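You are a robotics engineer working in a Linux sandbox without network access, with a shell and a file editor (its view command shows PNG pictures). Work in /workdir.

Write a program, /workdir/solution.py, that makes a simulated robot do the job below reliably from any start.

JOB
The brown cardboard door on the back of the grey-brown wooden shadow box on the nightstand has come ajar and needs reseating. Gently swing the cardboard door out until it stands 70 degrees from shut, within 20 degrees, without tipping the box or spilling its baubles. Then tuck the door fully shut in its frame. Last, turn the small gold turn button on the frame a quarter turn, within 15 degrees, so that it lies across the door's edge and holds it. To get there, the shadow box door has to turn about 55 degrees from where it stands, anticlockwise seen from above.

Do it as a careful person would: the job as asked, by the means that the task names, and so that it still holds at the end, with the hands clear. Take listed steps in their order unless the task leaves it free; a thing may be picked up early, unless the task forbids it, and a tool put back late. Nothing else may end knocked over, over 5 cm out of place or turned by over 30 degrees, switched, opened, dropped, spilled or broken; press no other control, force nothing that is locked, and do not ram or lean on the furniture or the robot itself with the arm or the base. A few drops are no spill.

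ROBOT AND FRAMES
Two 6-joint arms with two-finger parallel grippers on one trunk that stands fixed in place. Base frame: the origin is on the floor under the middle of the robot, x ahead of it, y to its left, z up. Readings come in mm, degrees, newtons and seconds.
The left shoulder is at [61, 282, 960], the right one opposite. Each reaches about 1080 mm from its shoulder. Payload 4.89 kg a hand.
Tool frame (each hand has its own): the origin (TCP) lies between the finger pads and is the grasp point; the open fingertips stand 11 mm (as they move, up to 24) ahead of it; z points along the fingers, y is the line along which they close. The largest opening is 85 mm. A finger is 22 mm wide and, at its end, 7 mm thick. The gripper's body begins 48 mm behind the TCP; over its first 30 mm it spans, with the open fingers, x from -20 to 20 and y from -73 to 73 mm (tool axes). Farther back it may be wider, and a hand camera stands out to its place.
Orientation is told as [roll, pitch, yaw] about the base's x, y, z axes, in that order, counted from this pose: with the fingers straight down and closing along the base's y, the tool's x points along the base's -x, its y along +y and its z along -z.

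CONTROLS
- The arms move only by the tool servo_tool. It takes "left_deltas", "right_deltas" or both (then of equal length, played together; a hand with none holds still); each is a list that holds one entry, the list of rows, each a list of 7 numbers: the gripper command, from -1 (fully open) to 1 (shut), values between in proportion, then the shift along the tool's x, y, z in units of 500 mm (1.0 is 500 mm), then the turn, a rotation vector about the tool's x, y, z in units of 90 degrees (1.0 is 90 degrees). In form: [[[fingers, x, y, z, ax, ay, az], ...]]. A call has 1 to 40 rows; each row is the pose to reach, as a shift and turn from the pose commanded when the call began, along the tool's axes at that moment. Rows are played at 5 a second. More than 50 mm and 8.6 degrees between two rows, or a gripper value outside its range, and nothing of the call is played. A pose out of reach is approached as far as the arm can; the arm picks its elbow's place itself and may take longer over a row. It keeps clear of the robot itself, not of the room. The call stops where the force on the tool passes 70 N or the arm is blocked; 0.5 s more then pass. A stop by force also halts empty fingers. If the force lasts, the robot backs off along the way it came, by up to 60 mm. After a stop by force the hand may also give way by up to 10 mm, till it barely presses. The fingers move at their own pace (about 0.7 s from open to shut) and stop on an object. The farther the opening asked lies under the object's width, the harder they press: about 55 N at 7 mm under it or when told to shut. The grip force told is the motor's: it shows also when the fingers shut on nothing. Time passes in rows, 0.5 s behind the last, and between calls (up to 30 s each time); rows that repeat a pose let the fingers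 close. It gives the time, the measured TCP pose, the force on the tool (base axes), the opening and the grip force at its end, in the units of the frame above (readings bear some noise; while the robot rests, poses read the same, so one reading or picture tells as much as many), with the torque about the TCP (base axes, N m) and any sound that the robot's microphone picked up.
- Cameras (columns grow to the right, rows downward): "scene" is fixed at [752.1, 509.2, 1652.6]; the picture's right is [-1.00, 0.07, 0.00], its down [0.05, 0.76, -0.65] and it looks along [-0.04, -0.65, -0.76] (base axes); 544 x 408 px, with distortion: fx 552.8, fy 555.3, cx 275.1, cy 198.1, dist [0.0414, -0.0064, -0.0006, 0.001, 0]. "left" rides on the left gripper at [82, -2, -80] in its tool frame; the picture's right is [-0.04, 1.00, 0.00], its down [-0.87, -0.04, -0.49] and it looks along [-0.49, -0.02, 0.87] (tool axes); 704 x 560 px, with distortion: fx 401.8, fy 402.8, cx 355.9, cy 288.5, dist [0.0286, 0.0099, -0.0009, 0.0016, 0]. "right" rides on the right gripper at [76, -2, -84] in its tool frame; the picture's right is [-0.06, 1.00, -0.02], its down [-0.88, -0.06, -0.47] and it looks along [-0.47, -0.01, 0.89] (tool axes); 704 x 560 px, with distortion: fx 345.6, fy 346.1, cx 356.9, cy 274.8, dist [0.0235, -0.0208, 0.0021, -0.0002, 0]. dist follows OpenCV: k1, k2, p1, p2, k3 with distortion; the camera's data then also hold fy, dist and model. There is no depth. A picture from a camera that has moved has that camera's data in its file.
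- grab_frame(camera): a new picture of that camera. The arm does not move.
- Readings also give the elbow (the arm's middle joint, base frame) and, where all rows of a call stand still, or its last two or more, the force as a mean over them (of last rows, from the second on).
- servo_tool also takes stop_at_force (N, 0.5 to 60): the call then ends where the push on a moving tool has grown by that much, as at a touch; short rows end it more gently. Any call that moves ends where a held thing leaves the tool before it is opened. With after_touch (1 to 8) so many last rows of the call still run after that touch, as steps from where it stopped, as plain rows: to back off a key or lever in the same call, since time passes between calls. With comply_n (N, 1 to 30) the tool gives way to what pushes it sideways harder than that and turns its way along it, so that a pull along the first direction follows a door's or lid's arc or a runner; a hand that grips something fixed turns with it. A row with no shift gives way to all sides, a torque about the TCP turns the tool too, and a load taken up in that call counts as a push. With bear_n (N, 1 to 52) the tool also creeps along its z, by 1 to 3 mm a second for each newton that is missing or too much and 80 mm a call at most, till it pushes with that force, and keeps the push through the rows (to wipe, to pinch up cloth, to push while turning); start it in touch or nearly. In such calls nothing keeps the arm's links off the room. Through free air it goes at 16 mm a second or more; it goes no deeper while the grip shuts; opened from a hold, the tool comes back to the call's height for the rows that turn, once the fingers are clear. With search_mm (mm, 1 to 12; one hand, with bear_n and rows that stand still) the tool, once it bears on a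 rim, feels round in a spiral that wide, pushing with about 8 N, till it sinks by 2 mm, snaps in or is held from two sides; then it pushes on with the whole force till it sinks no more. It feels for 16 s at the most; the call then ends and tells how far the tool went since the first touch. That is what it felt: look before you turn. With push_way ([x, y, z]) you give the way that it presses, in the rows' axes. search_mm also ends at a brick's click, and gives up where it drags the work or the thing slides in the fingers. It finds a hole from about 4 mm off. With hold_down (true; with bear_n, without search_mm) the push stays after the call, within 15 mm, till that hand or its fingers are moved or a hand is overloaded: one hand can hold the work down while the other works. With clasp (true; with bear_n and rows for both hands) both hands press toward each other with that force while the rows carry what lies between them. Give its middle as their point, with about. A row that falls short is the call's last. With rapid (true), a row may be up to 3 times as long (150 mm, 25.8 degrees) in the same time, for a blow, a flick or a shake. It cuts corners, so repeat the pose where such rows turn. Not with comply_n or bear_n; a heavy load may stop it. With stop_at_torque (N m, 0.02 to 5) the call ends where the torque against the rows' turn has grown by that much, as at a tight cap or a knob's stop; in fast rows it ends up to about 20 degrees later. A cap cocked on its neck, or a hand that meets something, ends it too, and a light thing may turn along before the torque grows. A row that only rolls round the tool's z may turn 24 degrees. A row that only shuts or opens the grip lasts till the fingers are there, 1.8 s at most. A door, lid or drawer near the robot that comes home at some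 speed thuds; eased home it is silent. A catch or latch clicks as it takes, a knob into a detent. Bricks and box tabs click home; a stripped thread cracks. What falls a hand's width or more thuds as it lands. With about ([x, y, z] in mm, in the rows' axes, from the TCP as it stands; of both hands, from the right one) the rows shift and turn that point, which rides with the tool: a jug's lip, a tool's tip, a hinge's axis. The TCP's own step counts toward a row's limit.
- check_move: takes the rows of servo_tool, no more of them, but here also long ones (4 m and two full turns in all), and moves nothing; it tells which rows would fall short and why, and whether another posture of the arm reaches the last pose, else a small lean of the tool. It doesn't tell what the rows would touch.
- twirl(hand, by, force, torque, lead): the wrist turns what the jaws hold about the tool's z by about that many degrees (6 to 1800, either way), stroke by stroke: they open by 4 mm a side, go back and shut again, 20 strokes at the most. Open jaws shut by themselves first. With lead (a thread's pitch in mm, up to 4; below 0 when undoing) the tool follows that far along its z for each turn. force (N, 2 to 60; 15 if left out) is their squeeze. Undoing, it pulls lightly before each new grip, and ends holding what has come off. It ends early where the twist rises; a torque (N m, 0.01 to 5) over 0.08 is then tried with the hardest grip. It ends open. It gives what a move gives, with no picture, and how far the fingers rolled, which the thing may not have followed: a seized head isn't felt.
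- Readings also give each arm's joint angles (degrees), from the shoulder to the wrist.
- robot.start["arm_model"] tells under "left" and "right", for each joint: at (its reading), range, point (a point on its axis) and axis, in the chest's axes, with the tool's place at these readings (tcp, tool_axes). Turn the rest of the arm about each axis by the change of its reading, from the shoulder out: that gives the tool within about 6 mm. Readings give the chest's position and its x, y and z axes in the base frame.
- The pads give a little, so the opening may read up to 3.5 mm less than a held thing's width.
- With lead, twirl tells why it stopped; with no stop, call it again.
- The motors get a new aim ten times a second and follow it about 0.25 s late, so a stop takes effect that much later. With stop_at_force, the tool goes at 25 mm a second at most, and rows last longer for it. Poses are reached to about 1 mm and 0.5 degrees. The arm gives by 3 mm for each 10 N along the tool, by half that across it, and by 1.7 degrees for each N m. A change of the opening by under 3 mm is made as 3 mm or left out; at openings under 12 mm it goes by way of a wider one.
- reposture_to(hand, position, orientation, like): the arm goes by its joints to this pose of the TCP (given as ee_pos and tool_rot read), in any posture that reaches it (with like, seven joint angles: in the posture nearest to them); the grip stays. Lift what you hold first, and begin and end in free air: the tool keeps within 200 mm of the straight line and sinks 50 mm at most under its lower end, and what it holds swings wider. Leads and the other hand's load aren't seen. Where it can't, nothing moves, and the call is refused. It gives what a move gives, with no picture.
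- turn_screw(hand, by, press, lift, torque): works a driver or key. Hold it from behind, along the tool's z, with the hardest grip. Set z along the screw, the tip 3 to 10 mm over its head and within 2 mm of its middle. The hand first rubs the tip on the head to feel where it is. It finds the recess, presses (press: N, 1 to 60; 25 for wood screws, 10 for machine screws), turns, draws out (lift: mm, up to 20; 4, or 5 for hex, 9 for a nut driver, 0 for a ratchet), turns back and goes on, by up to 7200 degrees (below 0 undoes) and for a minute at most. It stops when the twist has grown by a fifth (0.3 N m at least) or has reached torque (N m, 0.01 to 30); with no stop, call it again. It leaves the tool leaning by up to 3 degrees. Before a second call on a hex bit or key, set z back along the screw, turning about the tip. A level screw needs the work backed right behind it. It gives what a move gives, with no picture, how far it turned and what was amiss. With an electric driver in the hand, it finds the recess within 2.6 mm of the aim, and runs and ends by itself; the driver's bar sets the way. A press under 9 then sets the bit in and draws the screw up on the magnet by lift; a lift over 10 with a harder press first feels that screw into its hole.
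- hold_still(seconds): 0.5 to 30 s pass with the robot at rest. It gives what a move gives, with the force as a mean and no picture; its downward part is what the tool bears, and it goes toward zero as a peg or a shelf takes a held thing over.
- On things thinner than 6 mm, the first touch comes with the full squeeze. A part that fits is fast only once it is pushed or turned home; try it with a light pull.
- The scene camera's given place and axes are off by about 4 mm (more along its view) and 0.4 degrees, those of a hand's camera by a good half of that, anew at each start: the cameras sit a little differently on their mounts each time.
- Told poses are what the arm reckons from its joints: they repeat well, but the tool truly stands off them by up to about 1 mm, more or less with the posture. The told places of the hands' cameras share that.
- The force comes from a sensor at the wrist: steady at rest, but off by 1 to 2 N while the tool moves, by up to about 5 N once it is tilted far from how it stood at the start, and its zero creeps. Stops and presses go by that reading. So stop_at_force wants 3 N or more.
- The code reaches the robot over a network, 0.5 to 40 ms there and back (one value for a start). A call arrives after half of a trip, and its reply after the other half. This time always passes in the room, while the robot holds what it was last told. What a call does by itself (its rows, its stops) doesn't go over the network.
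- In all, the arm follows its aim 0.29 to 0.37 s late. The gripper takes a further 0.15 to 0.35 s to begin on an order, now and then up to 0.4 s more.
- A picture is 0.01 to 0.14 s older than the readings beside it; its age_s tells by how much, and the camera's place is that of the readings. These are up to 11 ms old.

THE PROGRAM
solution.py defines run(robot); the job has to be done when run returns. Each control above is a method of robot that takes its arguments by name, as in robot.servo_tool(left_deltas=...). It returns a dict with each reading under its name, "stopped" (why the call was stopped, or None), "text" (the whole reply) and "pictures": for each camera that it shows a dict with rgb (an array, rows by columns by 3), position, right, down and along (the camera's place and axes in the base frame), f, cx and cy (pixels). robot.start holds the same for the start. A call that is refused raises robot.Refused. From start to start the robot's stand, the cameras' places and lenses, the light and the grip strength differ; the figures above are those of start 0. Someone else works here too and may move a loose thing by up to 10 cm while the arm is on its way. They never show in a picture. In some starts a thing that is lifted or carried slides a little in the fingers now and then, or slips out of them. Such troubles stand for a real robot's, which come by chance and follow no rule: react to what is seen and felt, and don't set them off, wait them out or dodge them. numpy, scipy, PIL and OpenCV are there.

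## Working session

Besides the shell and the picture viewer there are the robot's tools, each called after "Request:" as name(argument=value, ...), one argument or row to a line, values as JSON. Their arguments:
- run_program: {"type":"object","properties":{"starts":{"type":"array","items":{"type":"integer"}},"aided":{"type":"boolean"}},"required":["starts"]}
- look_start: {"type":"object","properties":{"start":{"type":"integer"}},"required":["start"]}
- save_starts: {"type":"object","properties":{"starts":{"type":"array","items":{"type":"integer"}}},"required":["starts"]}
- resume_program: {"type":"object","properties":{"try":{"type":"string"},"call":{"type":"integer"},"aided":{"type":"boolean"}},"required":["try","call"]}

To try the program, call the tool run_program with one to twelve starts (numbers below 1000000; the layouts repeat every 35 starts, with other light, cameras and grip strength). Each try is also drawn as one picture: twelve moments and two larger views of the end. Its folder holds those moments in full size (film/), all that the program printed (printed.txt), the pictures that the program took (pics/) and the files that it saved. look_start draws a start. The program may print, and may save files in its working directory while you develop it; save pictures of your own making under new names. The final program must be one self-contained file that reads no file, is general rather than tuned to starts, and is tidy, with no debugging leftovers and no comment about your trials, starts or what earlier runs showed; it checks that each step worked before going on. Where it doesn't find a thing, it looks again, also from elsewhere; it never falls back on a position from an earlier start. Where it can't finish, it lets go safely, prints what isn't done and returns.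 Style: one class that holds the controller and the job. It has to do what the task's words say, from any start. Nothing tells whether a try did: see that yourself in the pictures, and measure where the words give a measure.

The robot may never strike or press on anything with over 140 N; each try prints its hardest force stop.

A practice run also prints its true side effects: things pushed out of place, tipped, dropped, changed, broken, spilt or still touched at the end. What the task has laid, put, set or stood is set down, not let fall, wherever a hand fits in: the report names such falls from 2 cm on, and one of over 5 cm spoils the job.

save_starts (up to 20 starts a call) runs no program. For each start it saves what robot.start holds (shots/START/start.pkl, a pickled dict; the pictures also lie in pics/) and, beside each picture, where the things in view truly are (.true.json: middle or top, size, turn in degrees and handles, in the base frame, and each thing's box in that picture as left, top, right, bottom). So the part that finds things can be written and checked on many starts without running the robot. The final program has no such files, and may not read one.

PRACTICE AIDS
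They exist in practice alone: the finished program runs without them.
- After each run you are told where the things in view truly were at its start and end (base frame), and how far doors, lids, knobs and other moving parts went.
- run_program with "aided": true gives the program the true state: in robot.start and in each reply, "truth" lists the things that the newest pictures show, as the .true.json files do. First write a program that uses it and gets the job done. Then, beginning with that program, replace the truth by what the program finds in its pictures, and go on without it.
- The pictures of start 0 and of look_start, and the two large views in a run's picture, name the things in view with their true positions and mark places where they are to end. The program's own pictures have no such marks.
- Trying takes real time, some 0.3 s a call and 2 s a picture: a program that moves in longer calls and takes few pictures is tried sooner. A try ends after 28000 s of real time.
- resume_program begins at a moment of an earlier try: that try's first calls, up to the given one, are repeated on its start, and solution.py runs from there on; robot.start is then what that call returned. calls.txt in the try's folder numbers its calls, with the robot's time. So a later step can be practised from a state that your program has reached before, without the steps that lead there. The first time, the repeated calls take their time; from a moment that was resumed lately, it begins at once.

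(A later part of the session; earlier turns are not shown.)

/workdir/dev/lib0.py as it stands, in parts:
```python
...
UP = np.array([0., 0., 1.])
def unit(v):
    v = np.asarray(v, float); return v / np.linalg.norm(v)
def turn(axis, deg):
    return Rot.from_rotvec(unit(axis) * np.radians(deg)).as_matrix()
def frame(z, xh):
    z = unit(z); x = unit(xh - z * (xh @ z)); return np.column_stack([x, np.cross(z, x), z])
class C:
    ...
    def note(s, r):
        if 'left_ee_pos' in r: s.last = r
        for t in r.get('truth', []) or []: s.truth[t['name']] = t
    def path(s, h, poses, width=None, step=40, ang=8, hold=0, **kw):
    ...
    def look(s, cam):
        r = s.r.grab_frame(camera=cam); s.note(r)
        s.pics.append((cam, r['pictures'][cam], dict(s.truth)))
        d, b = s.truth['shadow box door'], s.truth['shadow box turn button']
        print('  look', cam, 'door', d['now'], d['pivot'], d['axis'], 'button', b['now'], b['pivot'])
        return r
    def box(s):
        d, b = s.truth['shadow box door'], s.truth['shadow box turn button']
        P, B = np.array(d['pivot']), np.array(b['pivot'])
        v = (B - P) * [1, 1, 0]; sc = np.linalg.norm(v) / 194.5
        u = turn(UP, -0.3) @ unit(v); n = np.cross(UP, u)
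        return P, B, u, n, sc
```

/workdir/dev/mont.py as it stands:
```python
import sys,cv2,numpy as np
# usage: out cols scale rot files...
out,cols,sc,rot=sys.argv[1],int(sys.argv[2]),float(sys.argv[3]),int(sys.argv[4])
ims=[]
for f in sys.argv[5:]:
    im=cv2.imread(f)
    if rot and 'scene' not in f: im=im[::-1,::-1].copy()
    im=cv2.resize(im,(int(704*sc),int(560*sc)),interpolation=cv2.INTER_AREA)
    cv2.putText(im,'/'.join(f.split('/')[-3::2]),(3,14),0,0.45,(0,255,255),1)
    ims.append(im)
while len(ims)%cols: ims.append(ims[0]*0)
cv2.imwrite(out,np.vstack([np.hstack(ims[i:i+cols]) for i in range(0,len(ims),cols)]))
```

View /tmp/m.png

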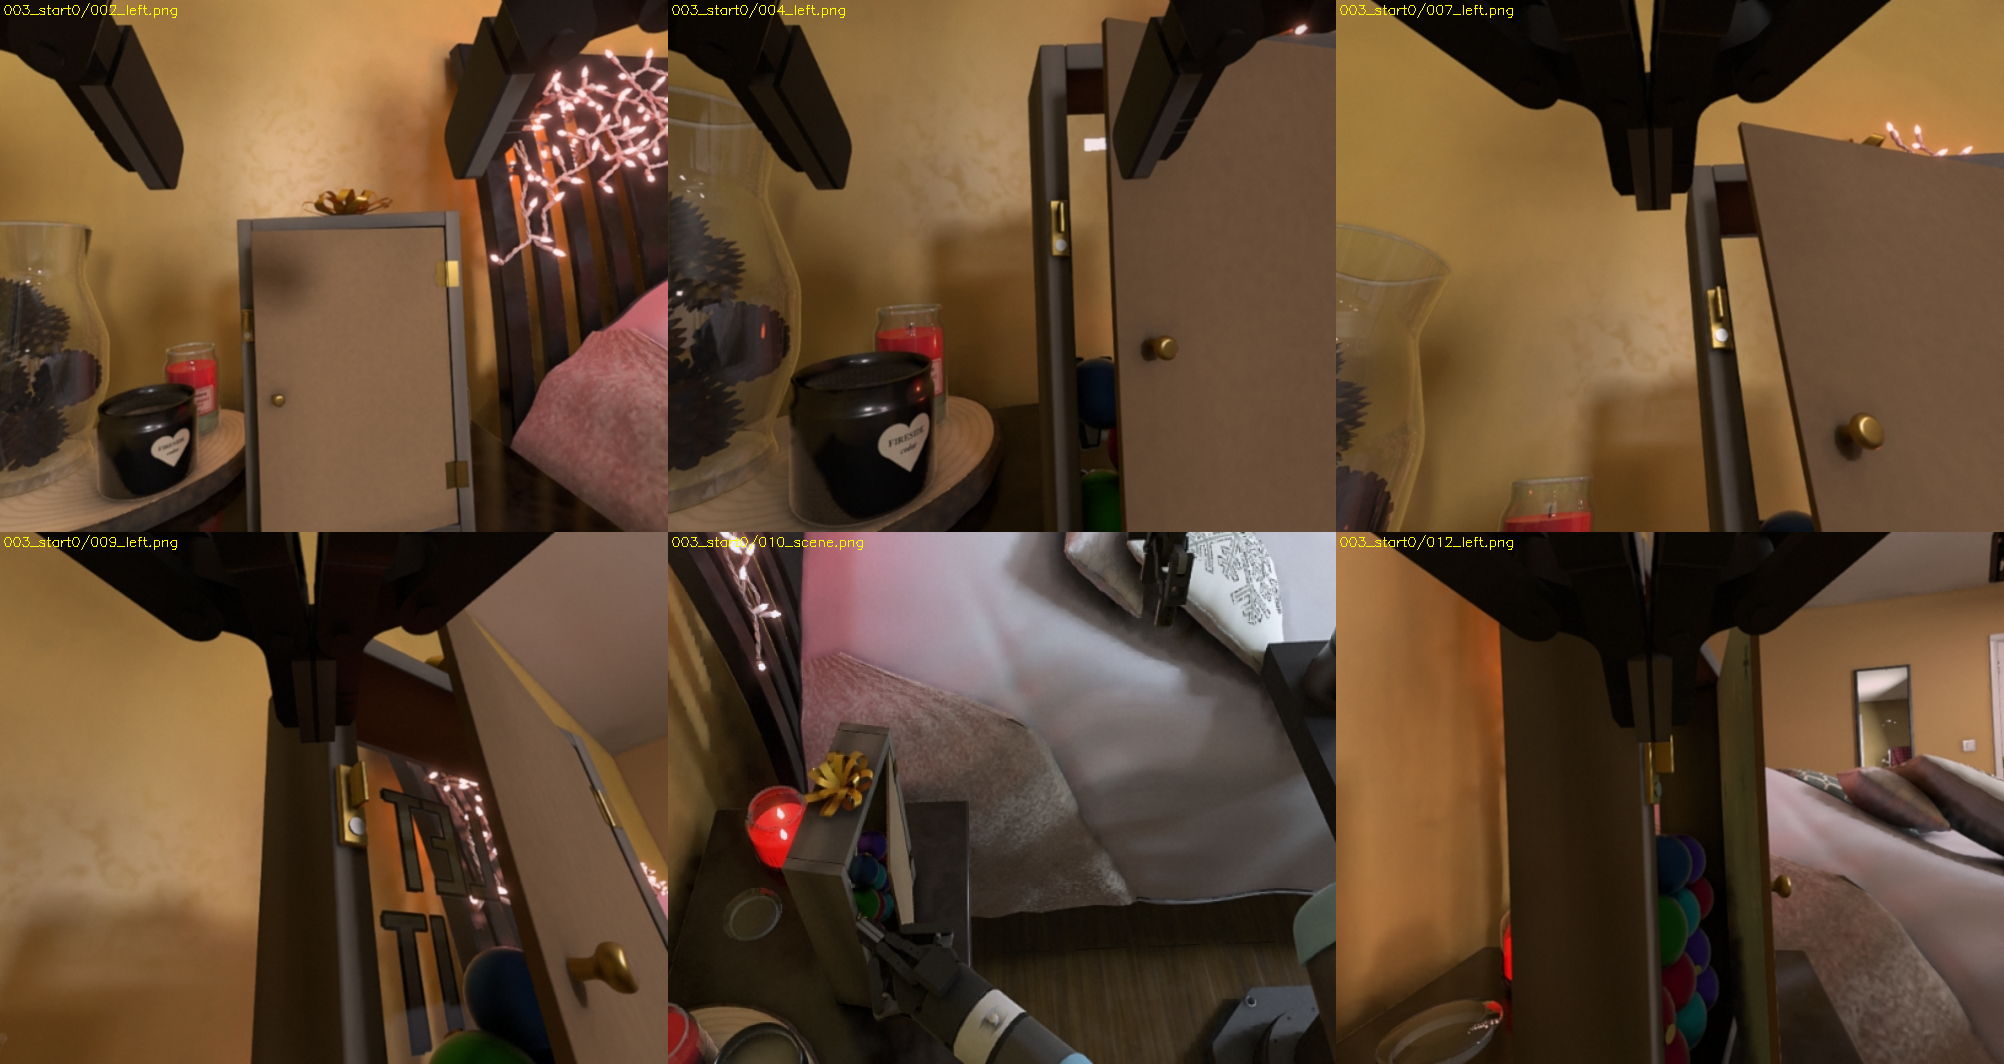

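View /workdir/runs/003_start0/film.png

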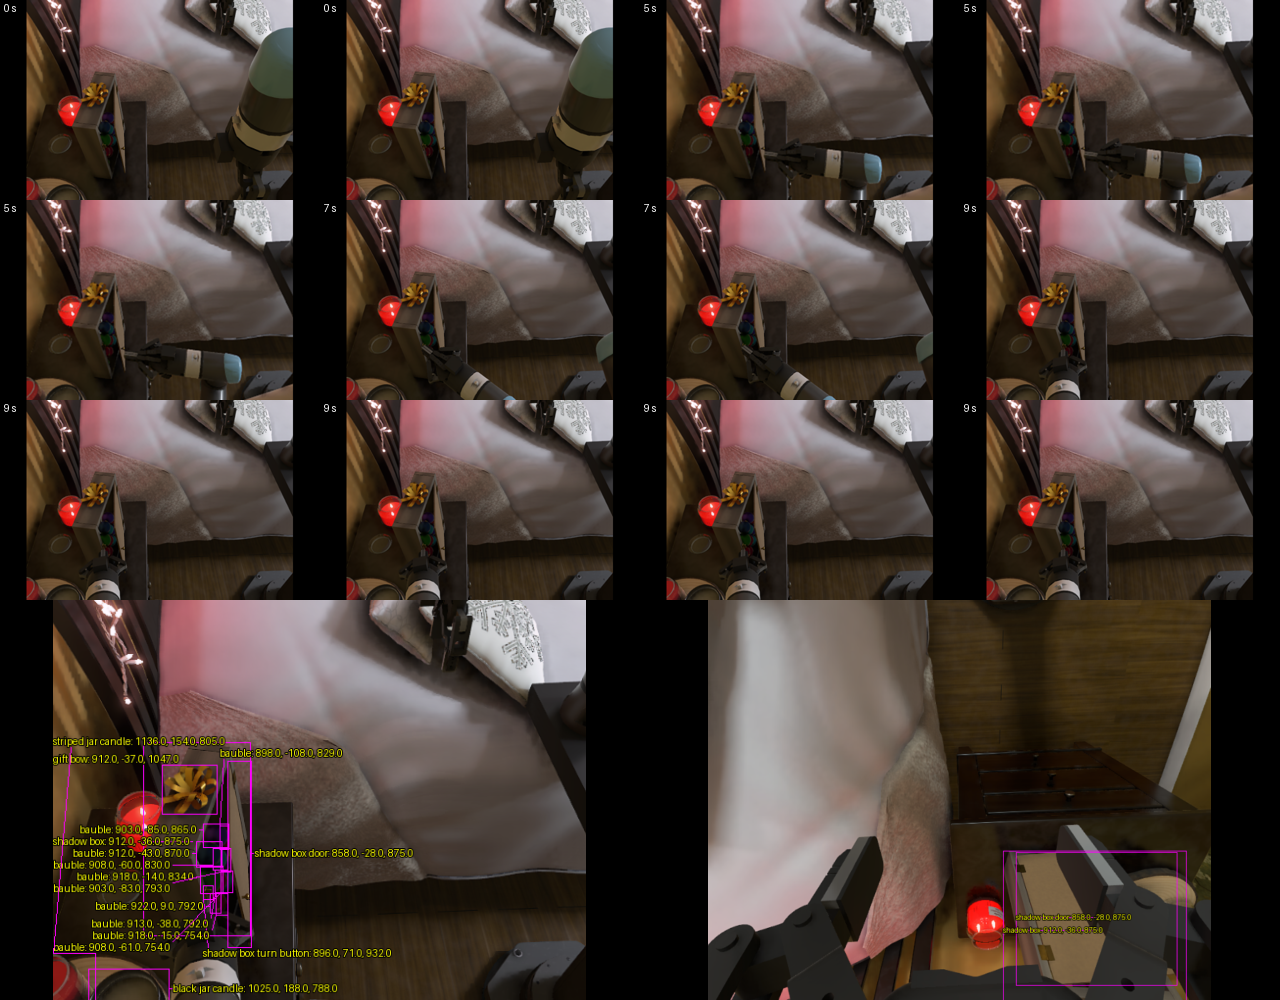

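```bash
cd /workdir && cat > dev/geo.py <<'E'
import numpy as np,cv2,pickle
exec(open('/workdir/dev/lib0.py').read())
def proj(pic,X):
    R=np.array([pic['right'],pic['down'],pic['along']]); c=(X-pic['position'])@R.T
    x,y=c[...,0]/c[...,2],c[...,1]/c[...,2]; k1,k2,p1,p2,k3=pic['dist']; r=x*x+y*y; g=1+k1*r+k2*r*r
    return np.stack([pic['f']*(x*g+2*p1*x*y+p2*(r+2*x*x))+pic['cx'],pic['fy']*(y*g+p1*(r+2*y*y)+2*p2*x*y)+pic['cy']],-1)
def ortho(pic,O,a,b,ar,br,ppm,tick=10,gam=0.7):
    A=np.arange(ar[0],ar[1],np.sign(ar[1]-ar[0])/ppm);Bv=np.arange(br[0],br[1],np.sign(br[1]-br[0])/ppm)
    X=O+A[None,:,None]*a+Bv[:,None,None]*b
    uv=proj(pic,X).astype(np.float32)
    im=cv2.remap(np.asarray(pic['rgb'])[...,::-1].copy(),uv[...,0],uv[...,1],cv2.INTER_CUBIC)
    im=(255*(im/255.)**gam).astype(np.uint8)
    for t in range(-400,400,tick):
        if min(ar)<=t<=max(ar):
            x=int(abs(t-ar[0])*ppm);im[::6,min(x,im.shape[1]-1)]=(0,255,0);cv2.putText(im,str(t),(x,10),0,0.35,(0,255,255),1)
        if min(br)<=t<=max(br):
            y=int(abs(t-br[0])*ppm);im[min(y,im.shape[0]-1),::6]=(0,255,0);cv2.putText(im,str(t),(0,y),0,0.35,(0,255,255),1)
    return im
E
cat > /tmp/d.py <<'E'
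exec(open('/workdir/dev/geo.py').read())
pics=pickle.load(open('runs/003_start0/pics.pkl','rb'))
print(pics[0][2]['shadow box'])
P=np.array([861,-121,875.]);B=np.array([899,70,921.]);u=turn(UP,-.3)@unit((B-P)*[1,1,0]);n=np.cross(UP,u)
ims=[ortho(pics[i][1],B+n*2,u,UP,(20,-20),(35,-15),12,5) for i in (1,2,3)]+[ortho(pics[5][1],B,n,UP,(-15,25),(35,-15),12,5)]
cv2.imwrite('/tmp/z.png',np.hstack(ims))
E
python3 /tmp/d.py
```

```text
{'name': 'shadow box', 'centre': [912.0, -36.0, 875.0], 'size': [218.0, 68.0, 316.0], 'yaw': 78.0, 'tilt': 0, 'foot_top_z': [717.0, 1033.0]}
```

View /tmp/z.png

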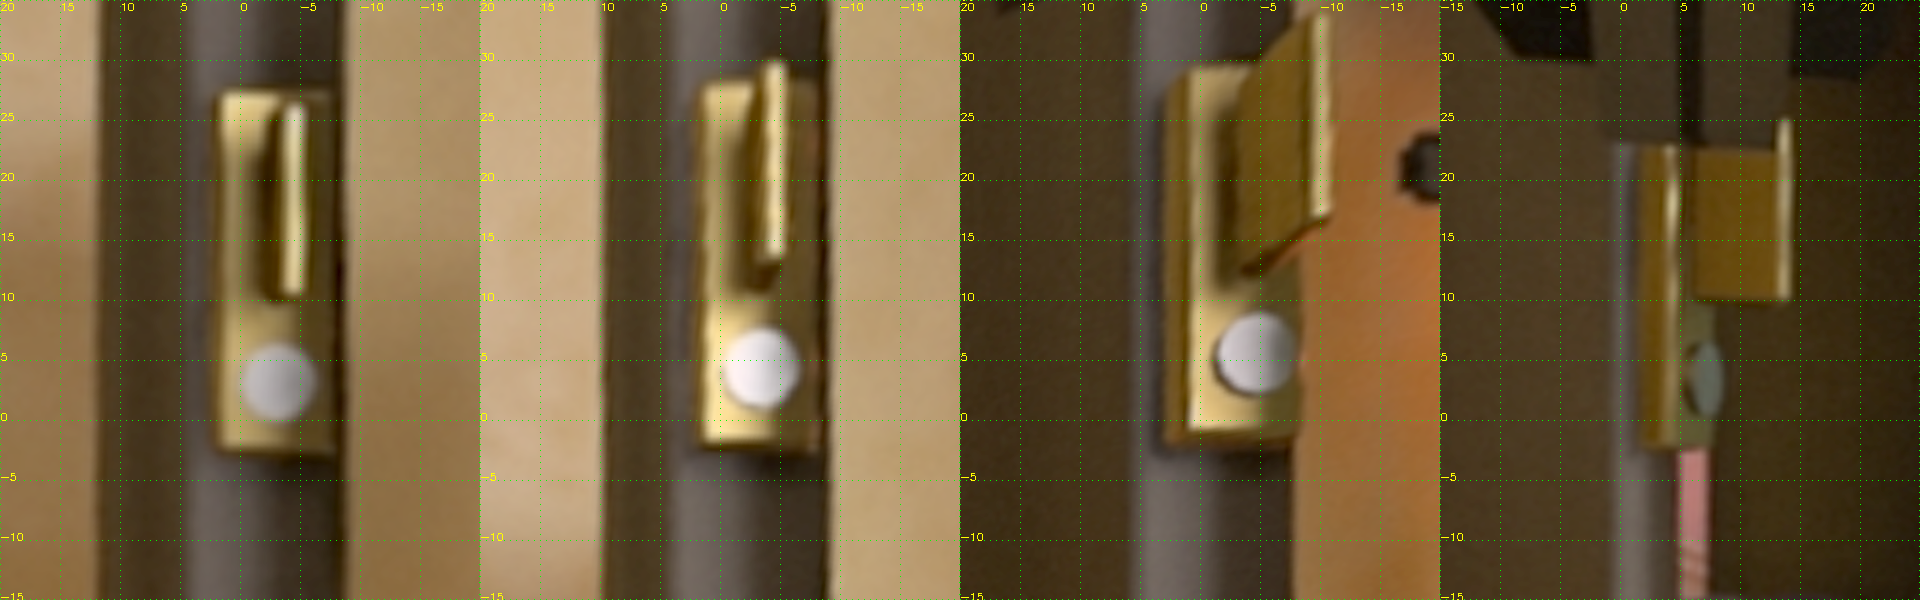

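```bash
cd /workdir && cat > dev/e2.py <<'E'
def run(robot):
    c = C(robot)
    P, B, u, n, sc = c.box()
    def st():
        t = c.truth
        print('     door', t['shadow box door']['now'], t['shadow box door']['pivot'], t['shadow box door']['axis'], 'btn', t['shadow box turn button']['now'], t['shadow box turn button']['pivot'], 'box', t.get('shadow box', {}).get('centre'), t.get('shadow box', {}).get('tilt'), [l for l in c.last['text'].split('\n') if not l.startswith(('left', 'right', 'chest', 'time'))])
    def door(a, r, off, z): return P + turn(UP, a) @ (u * r + n * off) + UP * z
    Q = frame(-n * np.cos(.5) - UP * np.sin(.5), -UP)
    c.path('left', [(P + u * 120 + n * 260 + UP * 150, Q)], width=0); c.look('left')
    tip = lambda p, Q: (p - Q[:, 2] * 24, Q)
    # cage the free edge
    def cage(a, r, z=40):
        d = turn(UP, a) @ u
        Qc = frame(-d * np.cos(.6) - UP * np.sin(.6), -UP)
        return tip(door(a, r, -2, z), Qc)
    c.path('left', [cage(15, 240)], width=16); st()
    c.path('left', [cage(15, 174)], step=10, hold=3); st()
    c.look('left')
    for a0, a1 in ((15, 20), (20, 30), (30, 50), (50, 72)):
        c.path('left', [cage(a, 174) for a in np.arange(a0 + 1, a1 + .1, 1)], hold=3); st()
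    c.path('left', [cage(70, 230)], step=10, hold=3); st()
    c.note(robot.hold_still(seconds=3)); st()
    c.look('scene')
    c.path('left', [cage(c.truth['shadow box door']['now'], 230), cage(c.truth['shadow box door']['now'], 174)], step=10, hold=3); st()
    c.path('left', [cage(a, 174) for a in np.arange(68, 14, -2)], hold=3); st()
    c.path('left', [cage(17, 230)], step=10, hold=3); st()
    c.path('left', [tip(door(40, 230, 0, 0), Q), tip(door(25, 150, 5, -40), Q)], hold=3); st()
    for a in (15, 10, 5, 3, 2, 1, 0, -0.5, -1, -1.5, -2, -3, 0, 5):
        c.path('left', [tip(door(a, 150, 5.5, -40), Q)], step=2, hold=4); print(a, end=''); st()
    c.path('left', [(P + u * 120 + n * 200 + UP * 100, Q)]); c.look('left')
    pickle.dump(c.pics, open('pics.pkl', 'wb'))
E
cat dev/lib0.py dev/e2.py > solution.py
```

```text
(no output)
```

Request:
run_program(
  starts=[0],
  aided=true,
)

```text
start 0: the program ran to its end; ended at 77 s after 32 calls; force stops 0; side effects: none; picture: runs/004_start0/film.png
truly, at the start (base frame, mm): shadow box door middle [858.0, -28.0, 875.0], turned to 15.0 degrees (shut 0.0, open 120.0); shadow box turn button middle [896.0, 71.0, 932.0], turned to 90.0 degrees (shut 0.0, open 90.0)
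truly, at the end (base frame, mm): shadow box door middle [888.0, -29.0, 875.0], turned to 0.0 degrees (shut 0.0, open 120.0); shadow box turn button middle [907.0, 71.0, 932.0], turned to 90.0 degrees (shut 0.0, open 90.0); gift bow middle [917.0, -39.0, 1047.0], turned 76.0 degrees; shadow box middle [918.0, -37.0, 875.0], turned 76.0 degrees; black jar candle middle [1025.0, 188.0, 788.0], turned -52.0 degrees
truly, parts that move: shadow box door turns from 0 (shut) to 120 (open) degrees: 15 at the start, 0 to 70.5 on the way, 0 at the end; shadow box turn button turns from 0 (shut) to 90 (open) degrees: 90 at the start, 90 to 90 on the way, 90 at the end
x [912.0, -36.0, 875.0] 0 []
left t 59.9 err [-0.6  0.4  0.2] 0.29 F [1.6, -0.4, -1.1] T [0.08, -0.03, 0.06] w 16.0 q [19.0, 60.1, 0.0, 78.9, 199.8, 96.6, 3.5] []
1     door 1.3 [861.0, -121.0, 875.0] [0.0, 0.0, 1.0] btn 90.0 [899.0, 70.0, 921.0] box [912.0, -36.0, 875.0] 0 []
left t 61.7 err [-0.  -0.5 -0.1] 0.42 F [1.9, -0.2, -0.3] T [0.07, 0.09, 0.0] w 16.0 q [18.9, 60.4, 0.0, 78.2, 199.6, 96.3, 3.9] []
0     door 0.0 [861.0, -121.0, 875.0] [0.0, 0.0, 1.0] btn 90.0 [899.0, 70.0, 921.0] box [912.0, -36.0, 875.0] 0 []
left t 63.2 err [-0.  -0.5  0.1] 0.34 F [-0.6, 0.7, 0.3] T [0.05, 0.14, -0.04] w 16.0 q [19.0, 60.7, 0.0, 77.8, 200.0, 96.6, 3.3] []
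-0.5     door -0.0 [861.0, -120.0, 875.0] [0.0, 0.0, 1.0] btn 90.0 [901.0, 70.0, 921.0] box [913.0, -36.0, 875.0] 0 []
left t 64.8 err [-0.1  0.4  0.4] 0.37 F [-1.5, -0.4, 0.2] T [0.06, 0.09, -0.07] w 16.0 q [18.8, 60.6, 0.0, 77.7, 199.2, 96.3, 3.3] []
-1     door -0.0 [862.0, -120.0, 875.0] [0.0, 0.0, 1.0] btn 90.0 [902.0, 70.0, 921.0] box [914.0, -36.0, 875.0] 0 []
left t 66.4 err [-0.3  0.5  0.2] 0.46 F [-1.6, 0.3, 1.2] T [0.05, 0.02, -0.03] w 16.0 q [18.8, 60.8, 0.0, 77.4, 199.3, 96.4, 4.0] []
-1.5     door -0.0 [862.0, -119.0, 875.0] [0.0, 0.0, 1.0] btn 90.0 [904.0, 70.0, 921.0] box [914.0, -36.0, 875.0] 0 []
left t 68.0 err [-0.5  0.2 -0.5] 0.53 F [-1.5, 1.0, 1.2] T [0.07, 0.04, 0.02] w 16.0 q [19.0, 61.2, 0.0, 77.0, 199.8, 96.8, 3.5] []
-2     door -0.0 [862.0, -119.0, 875.0] [0.0, 0.0, 1.0] btn 90.0 [905.0, 70.0, 921.0] box [915.0, -36.0, 875.0] 0 []
left t 69.8 err [ 0.2  0.2 -0.2] 0.32 F [-1.1, 1.8, 0.3] T [0.06, 0.03, -0.05] w 16.0 q [18.7, 61.2, 0.0, 76.5, 198.8, 96.1, 3.2] []
-3     door -0.0 [863.0, -119.0, 875.0] [0.0, 0.0, 1.0] btn 90.0 [910.0, 70.0, 921.0] box [918.0, -37.0, 875.0] 0 []
left t 72.0 err [ 1.6 -0.9 -0.2] 0.25 F [2.2, -0.1, 0.0] T [0.09, 0.13, -0.01] w 16.0 q [19.0, 60.7, 0.0, 77.7, 199.5, 96.8, 3.6] []
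0     door 0.0 [863.0, -119.0, 875.0] [0.0, 0.0, 1.0] btn 90.0 [910.0, 70.0, 921.0] box [918.0, -37.0, 875.0] 0 []
left t 75.0 err [-0.7  0.2 -0.4] 0.46 F [1.9, -1.2, 0.2] T [0.17, 0.11, 0.11] w 16.0 q [19.0, 59.3, 0.0, 81.1, 201.7, 96.1, 3.8] []
5     door 0.0 [863.0, -119.0, 875.0] [0.0, 0.0, 1.0] btn 90.0 [910.0, 70.0, 921.0] box [918.0, -37.0, 875.0] 0 []
left t 76.8 err [ 0.1 -0.3  1.3] 0.17 F [2.7, -0.5, 0.2] T [0.13, 0.18, 0.0] w 16.0 q [24.8, 33.5, 0.0, 108.4, 202.4, 101.6, 6.5] []
  look left door 0.0 [863.0, -119.0, 875.0] [0.0, 0.0, 1.0] button 90.0 [910.0, 70.0, 921.0]
```

```bash
cd /workdir && d=$(ls -d runs/* | tail -1); cat $d/printed.txt | sed 's/ q \[.*//'
```

```text
left t 2.2 err [-0.3  0.7  0.9] 0.27 F [1.7, -0.2, 0.0] T [0.08, 0.07, 0.02] w 0.0
  look left door 15.0 [861.0, -121.0, 875.0] [0.0, 0.0, 1.0] button 90.0 [899.0, 70.0, 921.0]
left t 4.8 err [ 1.2 -1.2 -0.2] 0.56 F [0.4, 1.2, 0.2] T [-0.09, 0.03, 0.02] w 16.0
     door 15.0 [861.0, -121.0, 875.0] [0.0, 0.0, 1.0] btn 90.0 [899.0, 70.0, 921.0] box [912.0, -36.0, 875.0] 0 []
left t 7.4 err [ 0.3 -0.4 -0.4] 0.18 F [-0.3, 1.1, -0.4] T [-0.16, 0.0, 0.07] w 16.0
     door 15.0 [861.0, -121.0, 875.0] [0.0, 0.0, 1.0] btn 90.0 [899.0, 70.0, 921.0] box [912.0, -36.0, 875.0] 0 []
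  look left door 15.0 [861.0, -121.0, 875.0] [0.0, 0.0, 1.0] button 90.0 [899.0, 70.0, 921.0]
left t 9.7 err [ 0.3 -0.2 -0.2] 0.29 F [0.6, 1.1, 0.0] T [-0.09, 0.06, -0.05] w 16.0
     door 18.3 [861.0, -121.0, 875.0] [0.0, 0.0, 1.0] btn 90.0 [899.0, 70.0, 921.0] box [912.0, -36.0, 875.0] 0 []
left t 12.8 err [-0.7 -0.2 -0.5] 0.20 F [0.2, 1.0, -0.1] T [-0.06, 0.02, 0.0] w 16.0
     door 28.4 [861.0, -121.0, 875.0] [0.0, 0.0, 1.0] btn 90.0 [899.0, 70.0, 921.0] box [912.0, -36.0, 875.0] 0 []
left t 18.0 err [0.5 0.3 0.4] 0.05 F [1.5, 0.7, 0.1] T [0.01, 0.13, -0.13] w 16.0
     door 48.2 [861.0, -121.0, 875.0] [0.0, 0.0, 1.0] btn 90.0 [899.0, 70.0, 921.0] box [912.0, -36.0, 875.0] 0 []
left t 23.6 err [-0.7 -0.3 -0.4] 0.30 F [1.3, -0.1, -0.8] T [0.03, 0.01, -0.04] w 16.0
     door 70.5 [861.0, -121.0, 875.0] [0.0, 0.0, 1.0] btn 90.0 [899.0, 70.0, 921.0] box [912.0, -36.0, 875.0] 0 []
left t 26.0 err [0.1 1.2 0.3] 0.17 F [1.9, 0.4, -0.3] T [0.04, 0.08, -0.1] w 16.0
     door 70.5 [861.0, -121.0, 875.0] [0.0, 0.0, 1.0] btn 90.0 [899.0, 70.0, 921.0] box [912.0, -36.0, 875.0] 0 []
     door 70.5 [861.0, -121.0, 875.0] [0.0, 0.0, 1.0] btn 90.0 [899.0, 70.0, 921.0] box [912.0, -36.0, 875.0] 0 []
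  look scene door 70.5 [861.0, -121.0, 875.0] [0.0, 0.0, 1.0] button 90.0 [899.0, 70.0, 921.0]
left t 32.1 err [-0.1 -0.6 -0.5] 0.17 F [1.4, -0.2, -0.4] T [0.03, 0.05, 0.0] w 16.0
     door 70.5 [861.0, -121.0, 875.0] [0.0, 0.0, 1.0] btn 90.0 [899.0, 70.0, 921.0] box [912.0, -36.0, 875.0] 0 []
left t 38.7 err [-0.1  0.4  0.4] 0.05 F [0.3, 0.9, 0.2] T [-0.06, 0.03, 0.01] w 16.0
     door 17.9 [861.0, -121.0, 875.0] [0.0, 0.0, 1.0] btn 90.0 [899.0, 70.0, 921.0] box [912.0, -36.0, 875.0] 0 []
left t 41.1 err [ 0.  -1.   0.1] 0.05 F [0.8, 1.2, -0.9] T [-0.19, 0.06, -0.05] w 16.0
     door 17.9 [861.0, -121.0, 875.0] [0.0, 0.0, 1.0] btn 90.0 [899.0, 70.0, 921.0] box [912.0, -36.0, 875.0] 0 []
left t 44.9 err [-0.1  0.1 -0.7] 0.19 F [0.8, -0.4, -0.1] T [0.12, 0.04, 0.06] w 16.0
     door 17.9 [861.0, -121.0, 875.0] [0.0, 0.0, 1.0] btn 90.0 [899.0, 70.0, 921.0] box [912.0, -36.0, 875.0] 0 []
left t 48.9 err [ 0.1  0.8 -0.1] 0.19 F [1.1, -0.1, 0.2] T [0.1, 0.07, 0.04] w 16.0
15     door 13.9 [861.0, -121.0, 875.0] [0.0, 0.0, 1.0] btn 90.0 [899.0, 70.0, 921.0] box [912.0, -36.0, 875.0] 0 []
left t 51.7 err [ 0.1 -0.5  0.1] 0.37 F [0.6, -0.9, 0.4] T [0.14, 0.08, 0.13] w 16.0
10     door 9.3 [861.0, -121.0, 875.0] [0.0, 0.0, 1.0] btn 90.0 [899.0, 70.0, 921.0] box [912.0, -36.0, 875.0] 0 []
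left t 54.5 err [-0.1  0.   0.2] 0.39 F [1.1, 0.0, 0.5] T [0.09, 0.11, 0.0] w 16.0
5     door 4.8 [861.0, -121.0, 875.0] [0.0, 0.0, 1.0] btn 90.0 [899.0, 70.0, 921.0] box [912.0, -36.0, 875.0] 0 []
left t 56.5 err [ 0.7 -0.1 -0.1] 0.38 F [1.2, -1.3, -0.3] T [0.14, 0.01, 0.16] w 16.0
3     door 2.6 [861.0, -121.0, 875.0] [0.0, 0.0, 1.0] btn 90.0 [899.0, 70.0, 921.0] box [912.0, -36.0, 875.0] 0 []
left t 58.1 err [-0.1  0.1  0.1] 0.31 F [1.1, -0.9, -0.5] T [0.11, -0.04, 0.1] w 16.0
2     door 2.0 [861.0, -121.0, 875.0] [0.0, 0.0, 1.0] btn 90.0 [899.0, 70.0, 921.0] box [912.0, -36.0, 875.0] 0 []
left t 59.9 err [-0.6  0.4  0.2] 0.29 F [1.6, -0.4, -1.1] T [0.08, -0.03, 0.06] w 16.0
1     door 1.3 [861.0, -121.0, 875.0] [0.0, 0.0, 1.0] btn 90.0 [899.0, 70.0, 921.0] box [912.0, -36.0, 875.0] 0 []
left t 61.7 err [-0.  -0.5 -0.1] 0.42 F [1.9, -0.2, -0.3] T [0.07, 0.09, 0.0] w 16.0
0     door 0.0 [861.0, -121.0, 875.0] [0.0, 0.0, 1.0] btn 90.0 [899.0, 70.0, 921.0] box [912.0, -36.0, 875.0] 0 []
left t 63.2 err [-0.  -0.5  0.1] 0.34 F [-0.6, 0.7, 0.3] T [0.05, 0.14, -0.04] w 16.0
-0.5     door -0.0 [861.0, -120.0, 875.0] [0.0, 0.0, 1.0] btn 90.0 [901.0, 70.0, 921.0] box [913.0, -36.0, 875.0] 0 []
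left t 64.8 err [-0.1  0.4  0.4] 0.37 F [-1.5, -0.4, 0.2] T [0.06, 0.09, -0.07] w 16.0
-1     door -0.0 [862.0, -120.0, 875.0] [0.0, 0.0, 1.0] btn 90.0 [902.0, 70.0, 921.0] box [914.0, -36.0, 875.0] 0 []
left t 66.4 err [-0.3  0.5  0.2] 0.46 F [-1.6, 0.3, 1.2] T [0.05, 0.02, -0.03] w 16.0
-1.5     door -0.0 [862.0, -119.0, 875.0] [0.0, 0.0, 1.0] btn 90.0 [904.0, 70.0, 921.0] box [914.0, -36.0, 875.0] 0 []
left t 68.0 err [-0.5  0.2 -0.5] 0.53 F [-1.5, 1.0, 1.2] T [0.07, 0.04, 0.02] w 16.0
-2     door -0.0 [862.0, -119.0, 875.0] [0.0, 0.0, 1.0] btn 90.0 [905.0, 70.0, 921.0] box [915.0, -36.0, 875.0] 0 []
left t 69.8 err [ 0.2  0.2 -0.2] 0.32 F [-1.1, 1.8, 0.3] T [0.06, 0.03, -0.05] w 16.0
-3     door -0.0 [863.0, -119.0, 875.0] [0.0, 0.0, 1.0] btn 90.0 [910.0, 70.0, 921.0] box [918.0, -37.0, 875.0] 0 []
left t 72.0 err [ 1.6 -0.9 -0.2] 0.25 F [2.2, -0.1, 0.0] T [0.09, 0.13, -0.01] w 16.0
0     door 0.0 [863.0, -119.0, 875.0] [0.0, 0.0, 1.0] btn 90.0 [910.0, 70.0, 921.0] box [918.0, -37.0, 875.0] 0 []
left t 75.0 err [-0.7  0.2 -0.4] 0.46 F [1.9, -1.2, 0.2] T [0.17, 0.11, 0.11] w 16.0
5     door 0.0 [863.0, -119.0, 875.0] [0.0, 0.0, 1.0] btn 90.0 [910.0, 70.0, 921.0] box [918.0, -37.0, 875.0] 0 []
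left t 76.8 err [ 0.1 -0.3  1.3] 0.17 F [2.7, -0.5, 0.2] T [0.13, 0.18, 0.0] w 16.0
  look left door 0.0 [863.0, -119.0, 875.0] [0.0, 0.0, 1.0] button 90.0 [910.0, 70.0, 921.0]
```

```bash
cd /workdir && tail -4 runs/004_start0/calls.txt | cut -c1-200; cat > dev/e3.py <<'E'
def run(robot):
    c = C.__new__(C); c.r = robot; c.truth = {}; c.pics = []; c.grip = {'left': 0, 'right': -1}
    c.note(robot.hold_still(seconds=.5)); c.look('left')
    P, B, u, n, sc = c.box()
    def st():
        t = c.truth
        print('     door', t['shadow box door']['now'], t['shadow box door']['pivot'], t['shadow box door']['axis'], 'btn', t['shadow box turn button']['now'], t['shadow box turn button']['pivot'], 'box', t.get('shadow box', {}).get('centre'), t.get('shadow box', {}).get('tilt'), [l for l in c.last['text'].split('\n') if not l.startswith(('left', 'right', 'chest', 'time'))])
    Q = frame(-n, -UP)
    def at(a, off):
        T = turn(n, -a)
        return (B + T @ UP * 15 + n * (off + 24), T @ Q)
    c.path('left', [at(0, 40)], width=9, hold=4); c.look('left'); st()
    c.path('left', [at(0, 5.5)], step=5, hold=3); c.look('left'); st()
    for a in (10, 20, 30, 45, 60, 75, 90, 100, 105, 110, 115):
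        c.path('left', [at(a, 5.5)], ang=2, hold=4); print(a, end=''); st()
    c.path('left', [at(90, 5.5), at(90, 50)], step=5, ang=3); c.look('left'); st()
    c.path('left', [at(0, 60)], width=60); c.look('left'); st()
    pickle.dump(c.pics, open('pics.pkl', 'wb'))
E
cat dev/lib0.py dev/e3.py > solution.py
```

```text
29 72.0 s servo_tool
30 75.0 s servo_tool
31 76.8 s servo_tool
32 76.8 s grab_frame
```

Request:
resume_program(
  try="004_start0",
  call=32,
  aided=true,
)

```text
start 0: the program ran to its end; ended at 118 s after 21 calls; force stops 0; side effects: none; picture: runs/005_start0/film.png
truly, at the start (base frame, mm): shadow box door middle [858.0, -28.0, 875.0], turned to 15.0 degrees (shut 0.0, open 120.0); shadow box turn button middle [896.0, 71.0, 932.0], turned to 90.0 degrees (shut 0.0, open 90.0)
truly, at the end (base frame, mm): shadow box door middle [885.0, -54.0, 875.0], turned to 0.4 degrees (shut 0.0, open 120.0); shadow box turn button middle [899.0, 41.0, 930.0], turned to 60.0 degrees (shut 0.0, open 90.0); bauble middle [929.0, 11.0, 829.0], turned 22.0 degrees; shadow box middle [915.0, -61.0, 875.0], turned 78.0 degrees; gift bow middle [916.0, -59.0, 1047.0], turned 78.0 degrees; black jar candle middle [1025.0, 188.0, 788.0], turned -52.0 degrees; striped jar candle middle [1136.0, 154.0, 805.0], turned -74.0 degrees; glass vase middle [1086.0, 330.0, 895.0], turned -67.0 degrees; wood slice middle [1091.0, 226.0, 730.0], turned -66.0 degrees; top nightstand drawer middle [939.0, 51.0, 578.0], slid to 0.0 (shut 0.0, open 298.0); glass candle lid middle [1103.0, -73.0, 729.0], turned -144.0 degrees; red jar candle middle [1069.0, -205.0, 766.0], turned -126.0 degrees
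truly, parts that move: shadow box door turns from 0 (shut) to 120 (open) degrees: 15 at the start, 0 to 70.5 on the way, 0.4 at the end; shadow box turn button turns from 0 (shut) to 90 (open) degrees: 90 at the start, 60 to 90 on the way, 60 at the end; top nightstand drawer slides from 0 (shut) to 298 (open) mm: 0 at the start, 0 to 0 on the way, 0 at the end
1.5 [907.0, 62.0, 921.0] box [916.0, -45.0, 875.0] 0 []
left t 96.6 err [ 0.5  0.3 -0.1] 0.11 F [2.8, 4.0, 5.4] T [-0.03, -0.18, 0.2] w 9.7 q [15.0, 66.5, 0.0, 73.7, 230.1, 90.7, -59.9] []
60     door 0.1 [864.0, -134.0, 875.0] [0.0, 0.0, 1.0] btn 70.0 [905.0, 56.0, 921.0] box [916.0, -51.0, 875.0] 0 []
left t 99.6 err [-1.  -0.1 -0.3] 0.33 F [3.4, 3.2, 4.4] T [-0.06, -0.2, 0.08] w 9.2 q [15.2, 66.9, 0.0, 73.6, 230.6, 91.0, -75.3] []
75     door 0.2 [864.0, -139.0, 875.0] [0.0, 0.0, 1.0] btn 64.9 [903.0, 51.0, 921.0] box [915.0, -56.0, 875.0] 0 []
left t 102.6 err [0.1 1.2 3.8] 0.72 F [0.3, 5.6, 11.6] T [-0.15, -0.2, 0.22] w 9.9 q [15.2, 67.3, 0.0, 73.2, 231.0, 91.0, -89.6] []
90     door 0.2 [864.0, -140.0, 875.0] [0.0, 0.0, 1.0] btn 61.4 [903.0, 50.0, 921.0] box [915.0, -56.0, 875.0] 0 []
left t 105.2 err [-0.3 -3.2 -5.4] 1.13 F [2.2, -0.4, 0.4] T [0.11, 0.05, 0.02] w 8.0 q [15.4, 67.6, 0.0, 73.3, 229.8, 91.0, -100.3] []
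100     door 0.4 [864.0, -145.0, 875.0] [0.0, 0.0, 1.0] btn 60.0 [903.0, 46.0, 921.0] box [915.0, -61.0, 875.0] 0 []
left t 107.2 err [ 0.6 -0.5 -0.3] 0.29 F [2.0, -0.4, -0.2] T [0.07, -0.09, -0.02] w 8.4 q [15.2, 67.9, 0.0, 72.8, 231.0, 90.8, -104.8] []
105     door 0.4 [864.0, -145.0, 875.0] [0.0, 0.0, 1.0] btn 60.0 [903.0, 46.0, 921.0] box [915.0, -61.0, 875.0] 0 []
left t 109.2 err [-0.6  0.5 -0.2] 0.43 F [2.7, -1.6, -0.1] T [0.07, -0.02, 0.16] w 8.0 q [15.1, 67.6, 0.0, 73.4, 230.8, 90.7, -110.3] []
110     door 0.4 [864.0, -145.0, 875.0] [0.0, 0.0, 1.0] btn 60.0 [903.0, 46.0, 921.0] box [915.0, -61.0, 875.0] 0 []
left t 111.2 err [ 0.  -0.2  0.1] 0.16 F [2.1, -0.8, -0.7] T [0.07, -0.1, 0.06] w 8.0 q [15.1, 68.0, 0.0, 73.0, 231.0, 90.7, -115.1] []
115     door 0.4 [864.0, -145.0, 875.0] [0.0, 0.0, 1.0] btn 60.0 [903.0, 46.0, 921.0] box [915.0, -61.0, 875.0] 0 []
left t 115.4 err [ 0.1 -0.1  0.4] 0.30 F [2.6, -0.2, -0.3] T [0.08, -0.07, 0.0] w 8.0 q [15.3, 63.7, 0.0, 82.9, 236.6, 91.0, -89.7] []
  look left door 0.4 [864.0, -145.0, 875.0] [0.0, 0.0, 1.0] button 60.0 [903.0, 46.0, 921.0]
     door 0.4 [864.0, -145.0, 875.0] [0.0, 0.0, 1.0] btn 60.0 [903.0, 46.0, 921.0] box [915.0, -61.0, 875.0] 0 []
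left t 118.4 err [ 0.3  0.3 -0.4] 0.06 F [2.2, -0.5, -0.2] T [0.07, -0.08, 0.04] w 60.1 q [13.8, 61.0, 0.0, 86.4, 237.3, 89.6, 0.0] []
  look left door 0.4 [864.0, -145.0, 875.0] [0.0, 0.0, 1.0] button 60.0 [903.0, 46.0, 921.0]
     door 0.4 [864.0, -145.0, 875.0] [0.0, 0.0, 1.0] btn 60.0 [903.0, 46.0, 921.0] box [915.0, -61.0, 875.0] 0 []
```

```bash
cd /workdir && d=$(ls -d runs/* | tail -1); cat $d/printed.txt | sed 's/ q \[.*//' | head -22; python3 dev/mont.py /tmp/m.png 3 0.8 1 $(ls $d/pics/*.png | tail -5) runs/004_start0/pics/00[3-9]_left.png
```

```text
  look left door 0.0 [863.0, -119.0, 875.0] [0.0, 0.0, 1.0] button 90.0 [910.0, 70.0, 921.0]
left t 80.2 err [ 0.5 -0.3  0.2] 0.40 F [1.8, -0.8, 0.2] T [0.1, 0.02, 0.09] w 9.9
  look left door 0.0 [863.0, -119.0, 875.0] [0.0, 0.0, 1.0] button 90.0 [910.0, 70.0, 921.0]
     door 0.0 [863.0, -119.0, 875.0] [0.0, 0.0, 1.0] btn 90.0 [910.0, 70.0, 921.0] box [918.0, -37.0, 875.0] 0 []
left t 82.8 err [-0.   0.6 -0.1] 0.24 F [2.6, -0.1, -0.6] T [0.05, -0.1, -0.05] w 9.9
  look left door 0.0 [863.0, -119.0, 875.0] [0.0, 0.0, 1.0] button 90.0 [910.0, 70.0, 921.0]
     door 0.0 [863.0, -119.0, 875.0] [0.0, 0.0, 1.0] btn 90.0 [910.0, 70.0, 921.0] box [918.0, -37.0, 875.0] 0 []
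left t 85.4 err [ 0.2 -0.1  0.7] 0.31 F [3.1, 0.4, 0.2] T [0.07, -0.05, -0.03] w 9.9
10     door 0.0 [863.0, -119.0, 875.0] [0.0, 0.0, 1.0] btn 90.0 [910.0, 70.0, 921.0] box [918.0, -37.0, 875.0] 0 []
left t 88.0 err [0.6 1.7 0.7] 0.43 F [2.6, 3.5, 1.8] T [0.07, -0.01, 0.21] w 10.4
20     door 0.0 [863.0, -120.0, 875.0] [0.0, 0.0, 1.0] btn 89.9 [909.0, 69.0, 921.0] box [917.0, -38.0, 875.0] 0 []
left t 90.6 err [-0.4  0.1  1.7] 0.40 F [3.1, 4.8, 4.7] T [0.01, -0.11, 0.1] w 10.4
30     door 0.0 [863.0, -126.0, 875.0] [0.0, 0.0, 1.0] btn 89.8 [907.0, 63.0, 921.0] box [917.0, -43.0, 875.0] 0 []
left t 93.6 err [-0.1  0.  -0.5] 0.30 F [1.5, 4.2, 3.5] T [-0.01, -0.15, 0.18] w 9.2
45     door 0.0 [863.0, -128.0, 875.0] [0.0, 0.0, 1.0] btn 71.5 [907.0, 62.0, 921.0] box [916.0, -45.0, 875.0] 0 []
left t 96.6 err [ 0.5  0.3 -0.1] 0.11 F [2.8, 4.0, 5.4] T [-0.03, -0.18, 0.2] w 9.7
60     door 0.1 [864.0, -134.0, 875.0] [0.0, 0.0, 1.0] btn 70.0 [905.0, 56.0, 921.0] box [916.0, -51.0, 875.0] 0 []
left t 99.6 err [-1.  -0.1 -0.3] 0.33 F [3.4, 3.2, 4.4] T [-0.06, -0.2, 0.08] w 9.2
75     door 0.2 [864.0, -139.0, 875.0] [0.0, 0.0, 1.0] btn 64.9 [903.0, 51.0, 921.0] box [915.0, -56.0, 875.0] 0 []
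left t 102.6 err [0.1 1.2 3.8] 0.72 F [0.3, 5.6, 11.6] T [-0.15, -0.2, 0.22] w 9.9
90     door 0.2 [864.0, -140.0, 875.0] [0.0, 0.0, 1.0] btn 61.4 [903.0, 50.0, 921.0] box [915.0, -56.0, 875.0] 0 []
left t 105.2 err [-0.3 -3.2 -5.4] 1.13 F [2.2, -0.4, 0.4] T [0.11, 0.05, 0.02] w 8.0
```

View /tmp/m.png

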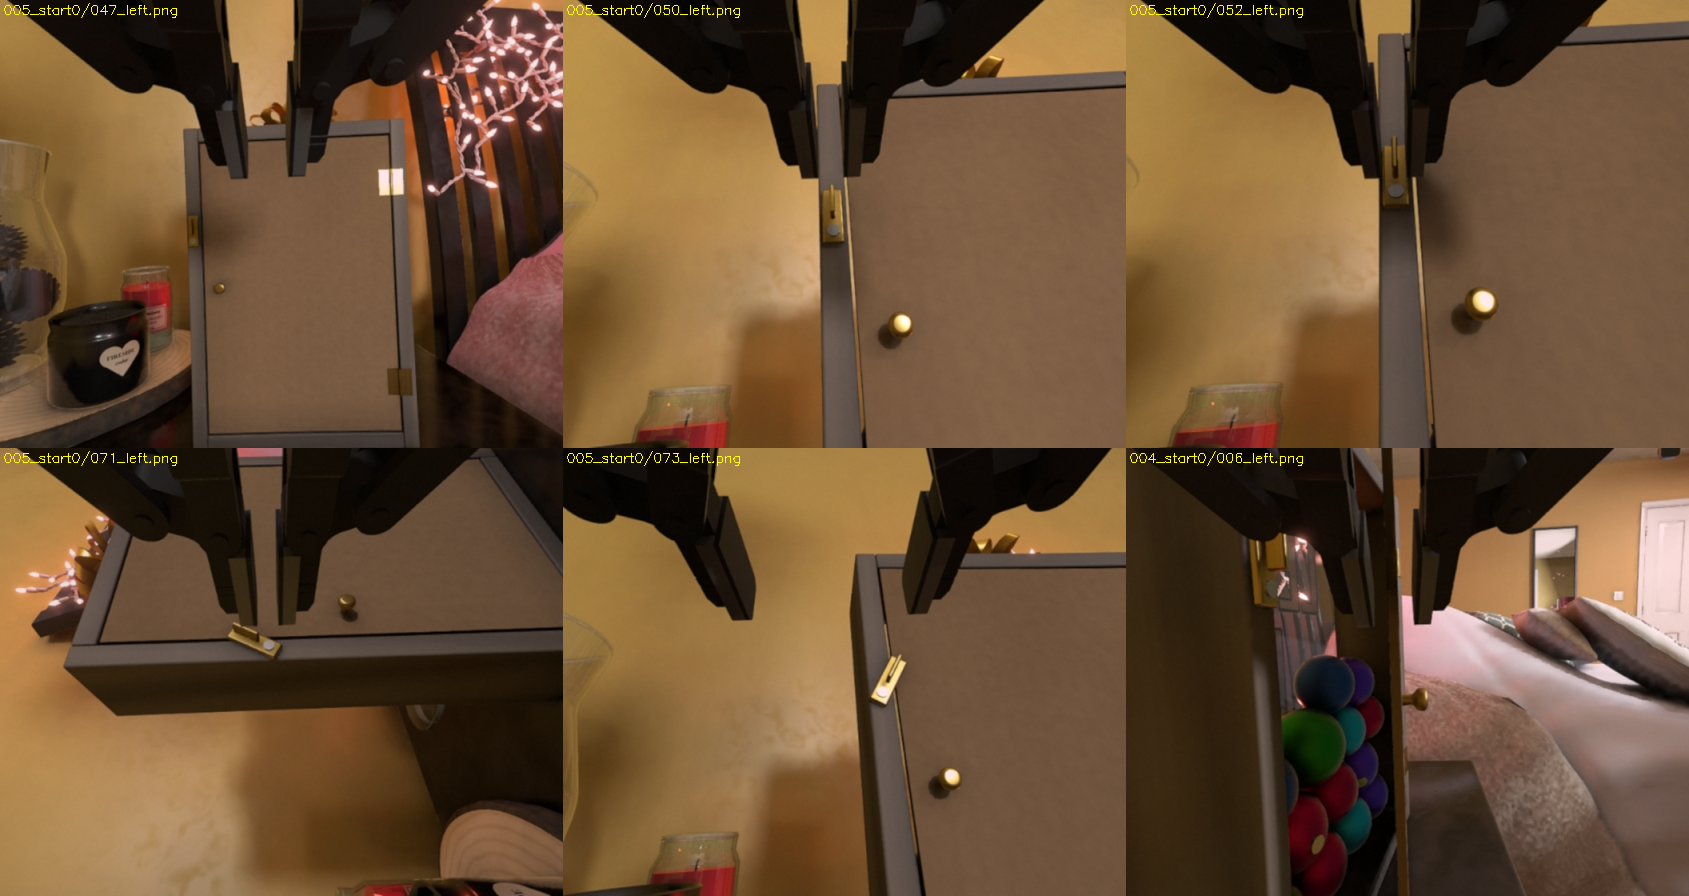

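```bash
cd /workdir && python3 - <<'E'
s=open('dev/e3.py').read()
a=s.index("    c.path('left', [at(0, 40)]")
s=s[:a]+'''    c.path('left', [at(0, 40)], width=14, hold=4); st()
    c.path('left', [at(0, 4.5)], step=5, hold=3); st()
    c.path('left', [at(0, 4.5)], width=0, hold=5); c.look('left'); st()
    for a in (10, 20, 30, 45, 60, 75, 85, 90, 95, 100):
        c.path('left', [at(a, 4.5)], ang=2, hold=4); print(a, end=''); st()
    c.look('left')
    c.path('left', [at(90, 4.5)], width=14, hold=5); st()
    c.path('left', [at(90, 50)], step=5, ang=3); c.look('left'); st()
    c.path('left', [at(0, 60)], width=60); c.look('left'); st()
    pickle.dump(c.pics, open('pics.pkl', 'wb'))
'''
open('dev/e4.py','w').write(s)
E
cat dev/lib0.py dev/e4.py > solution.py
```

```text
(no output)
```

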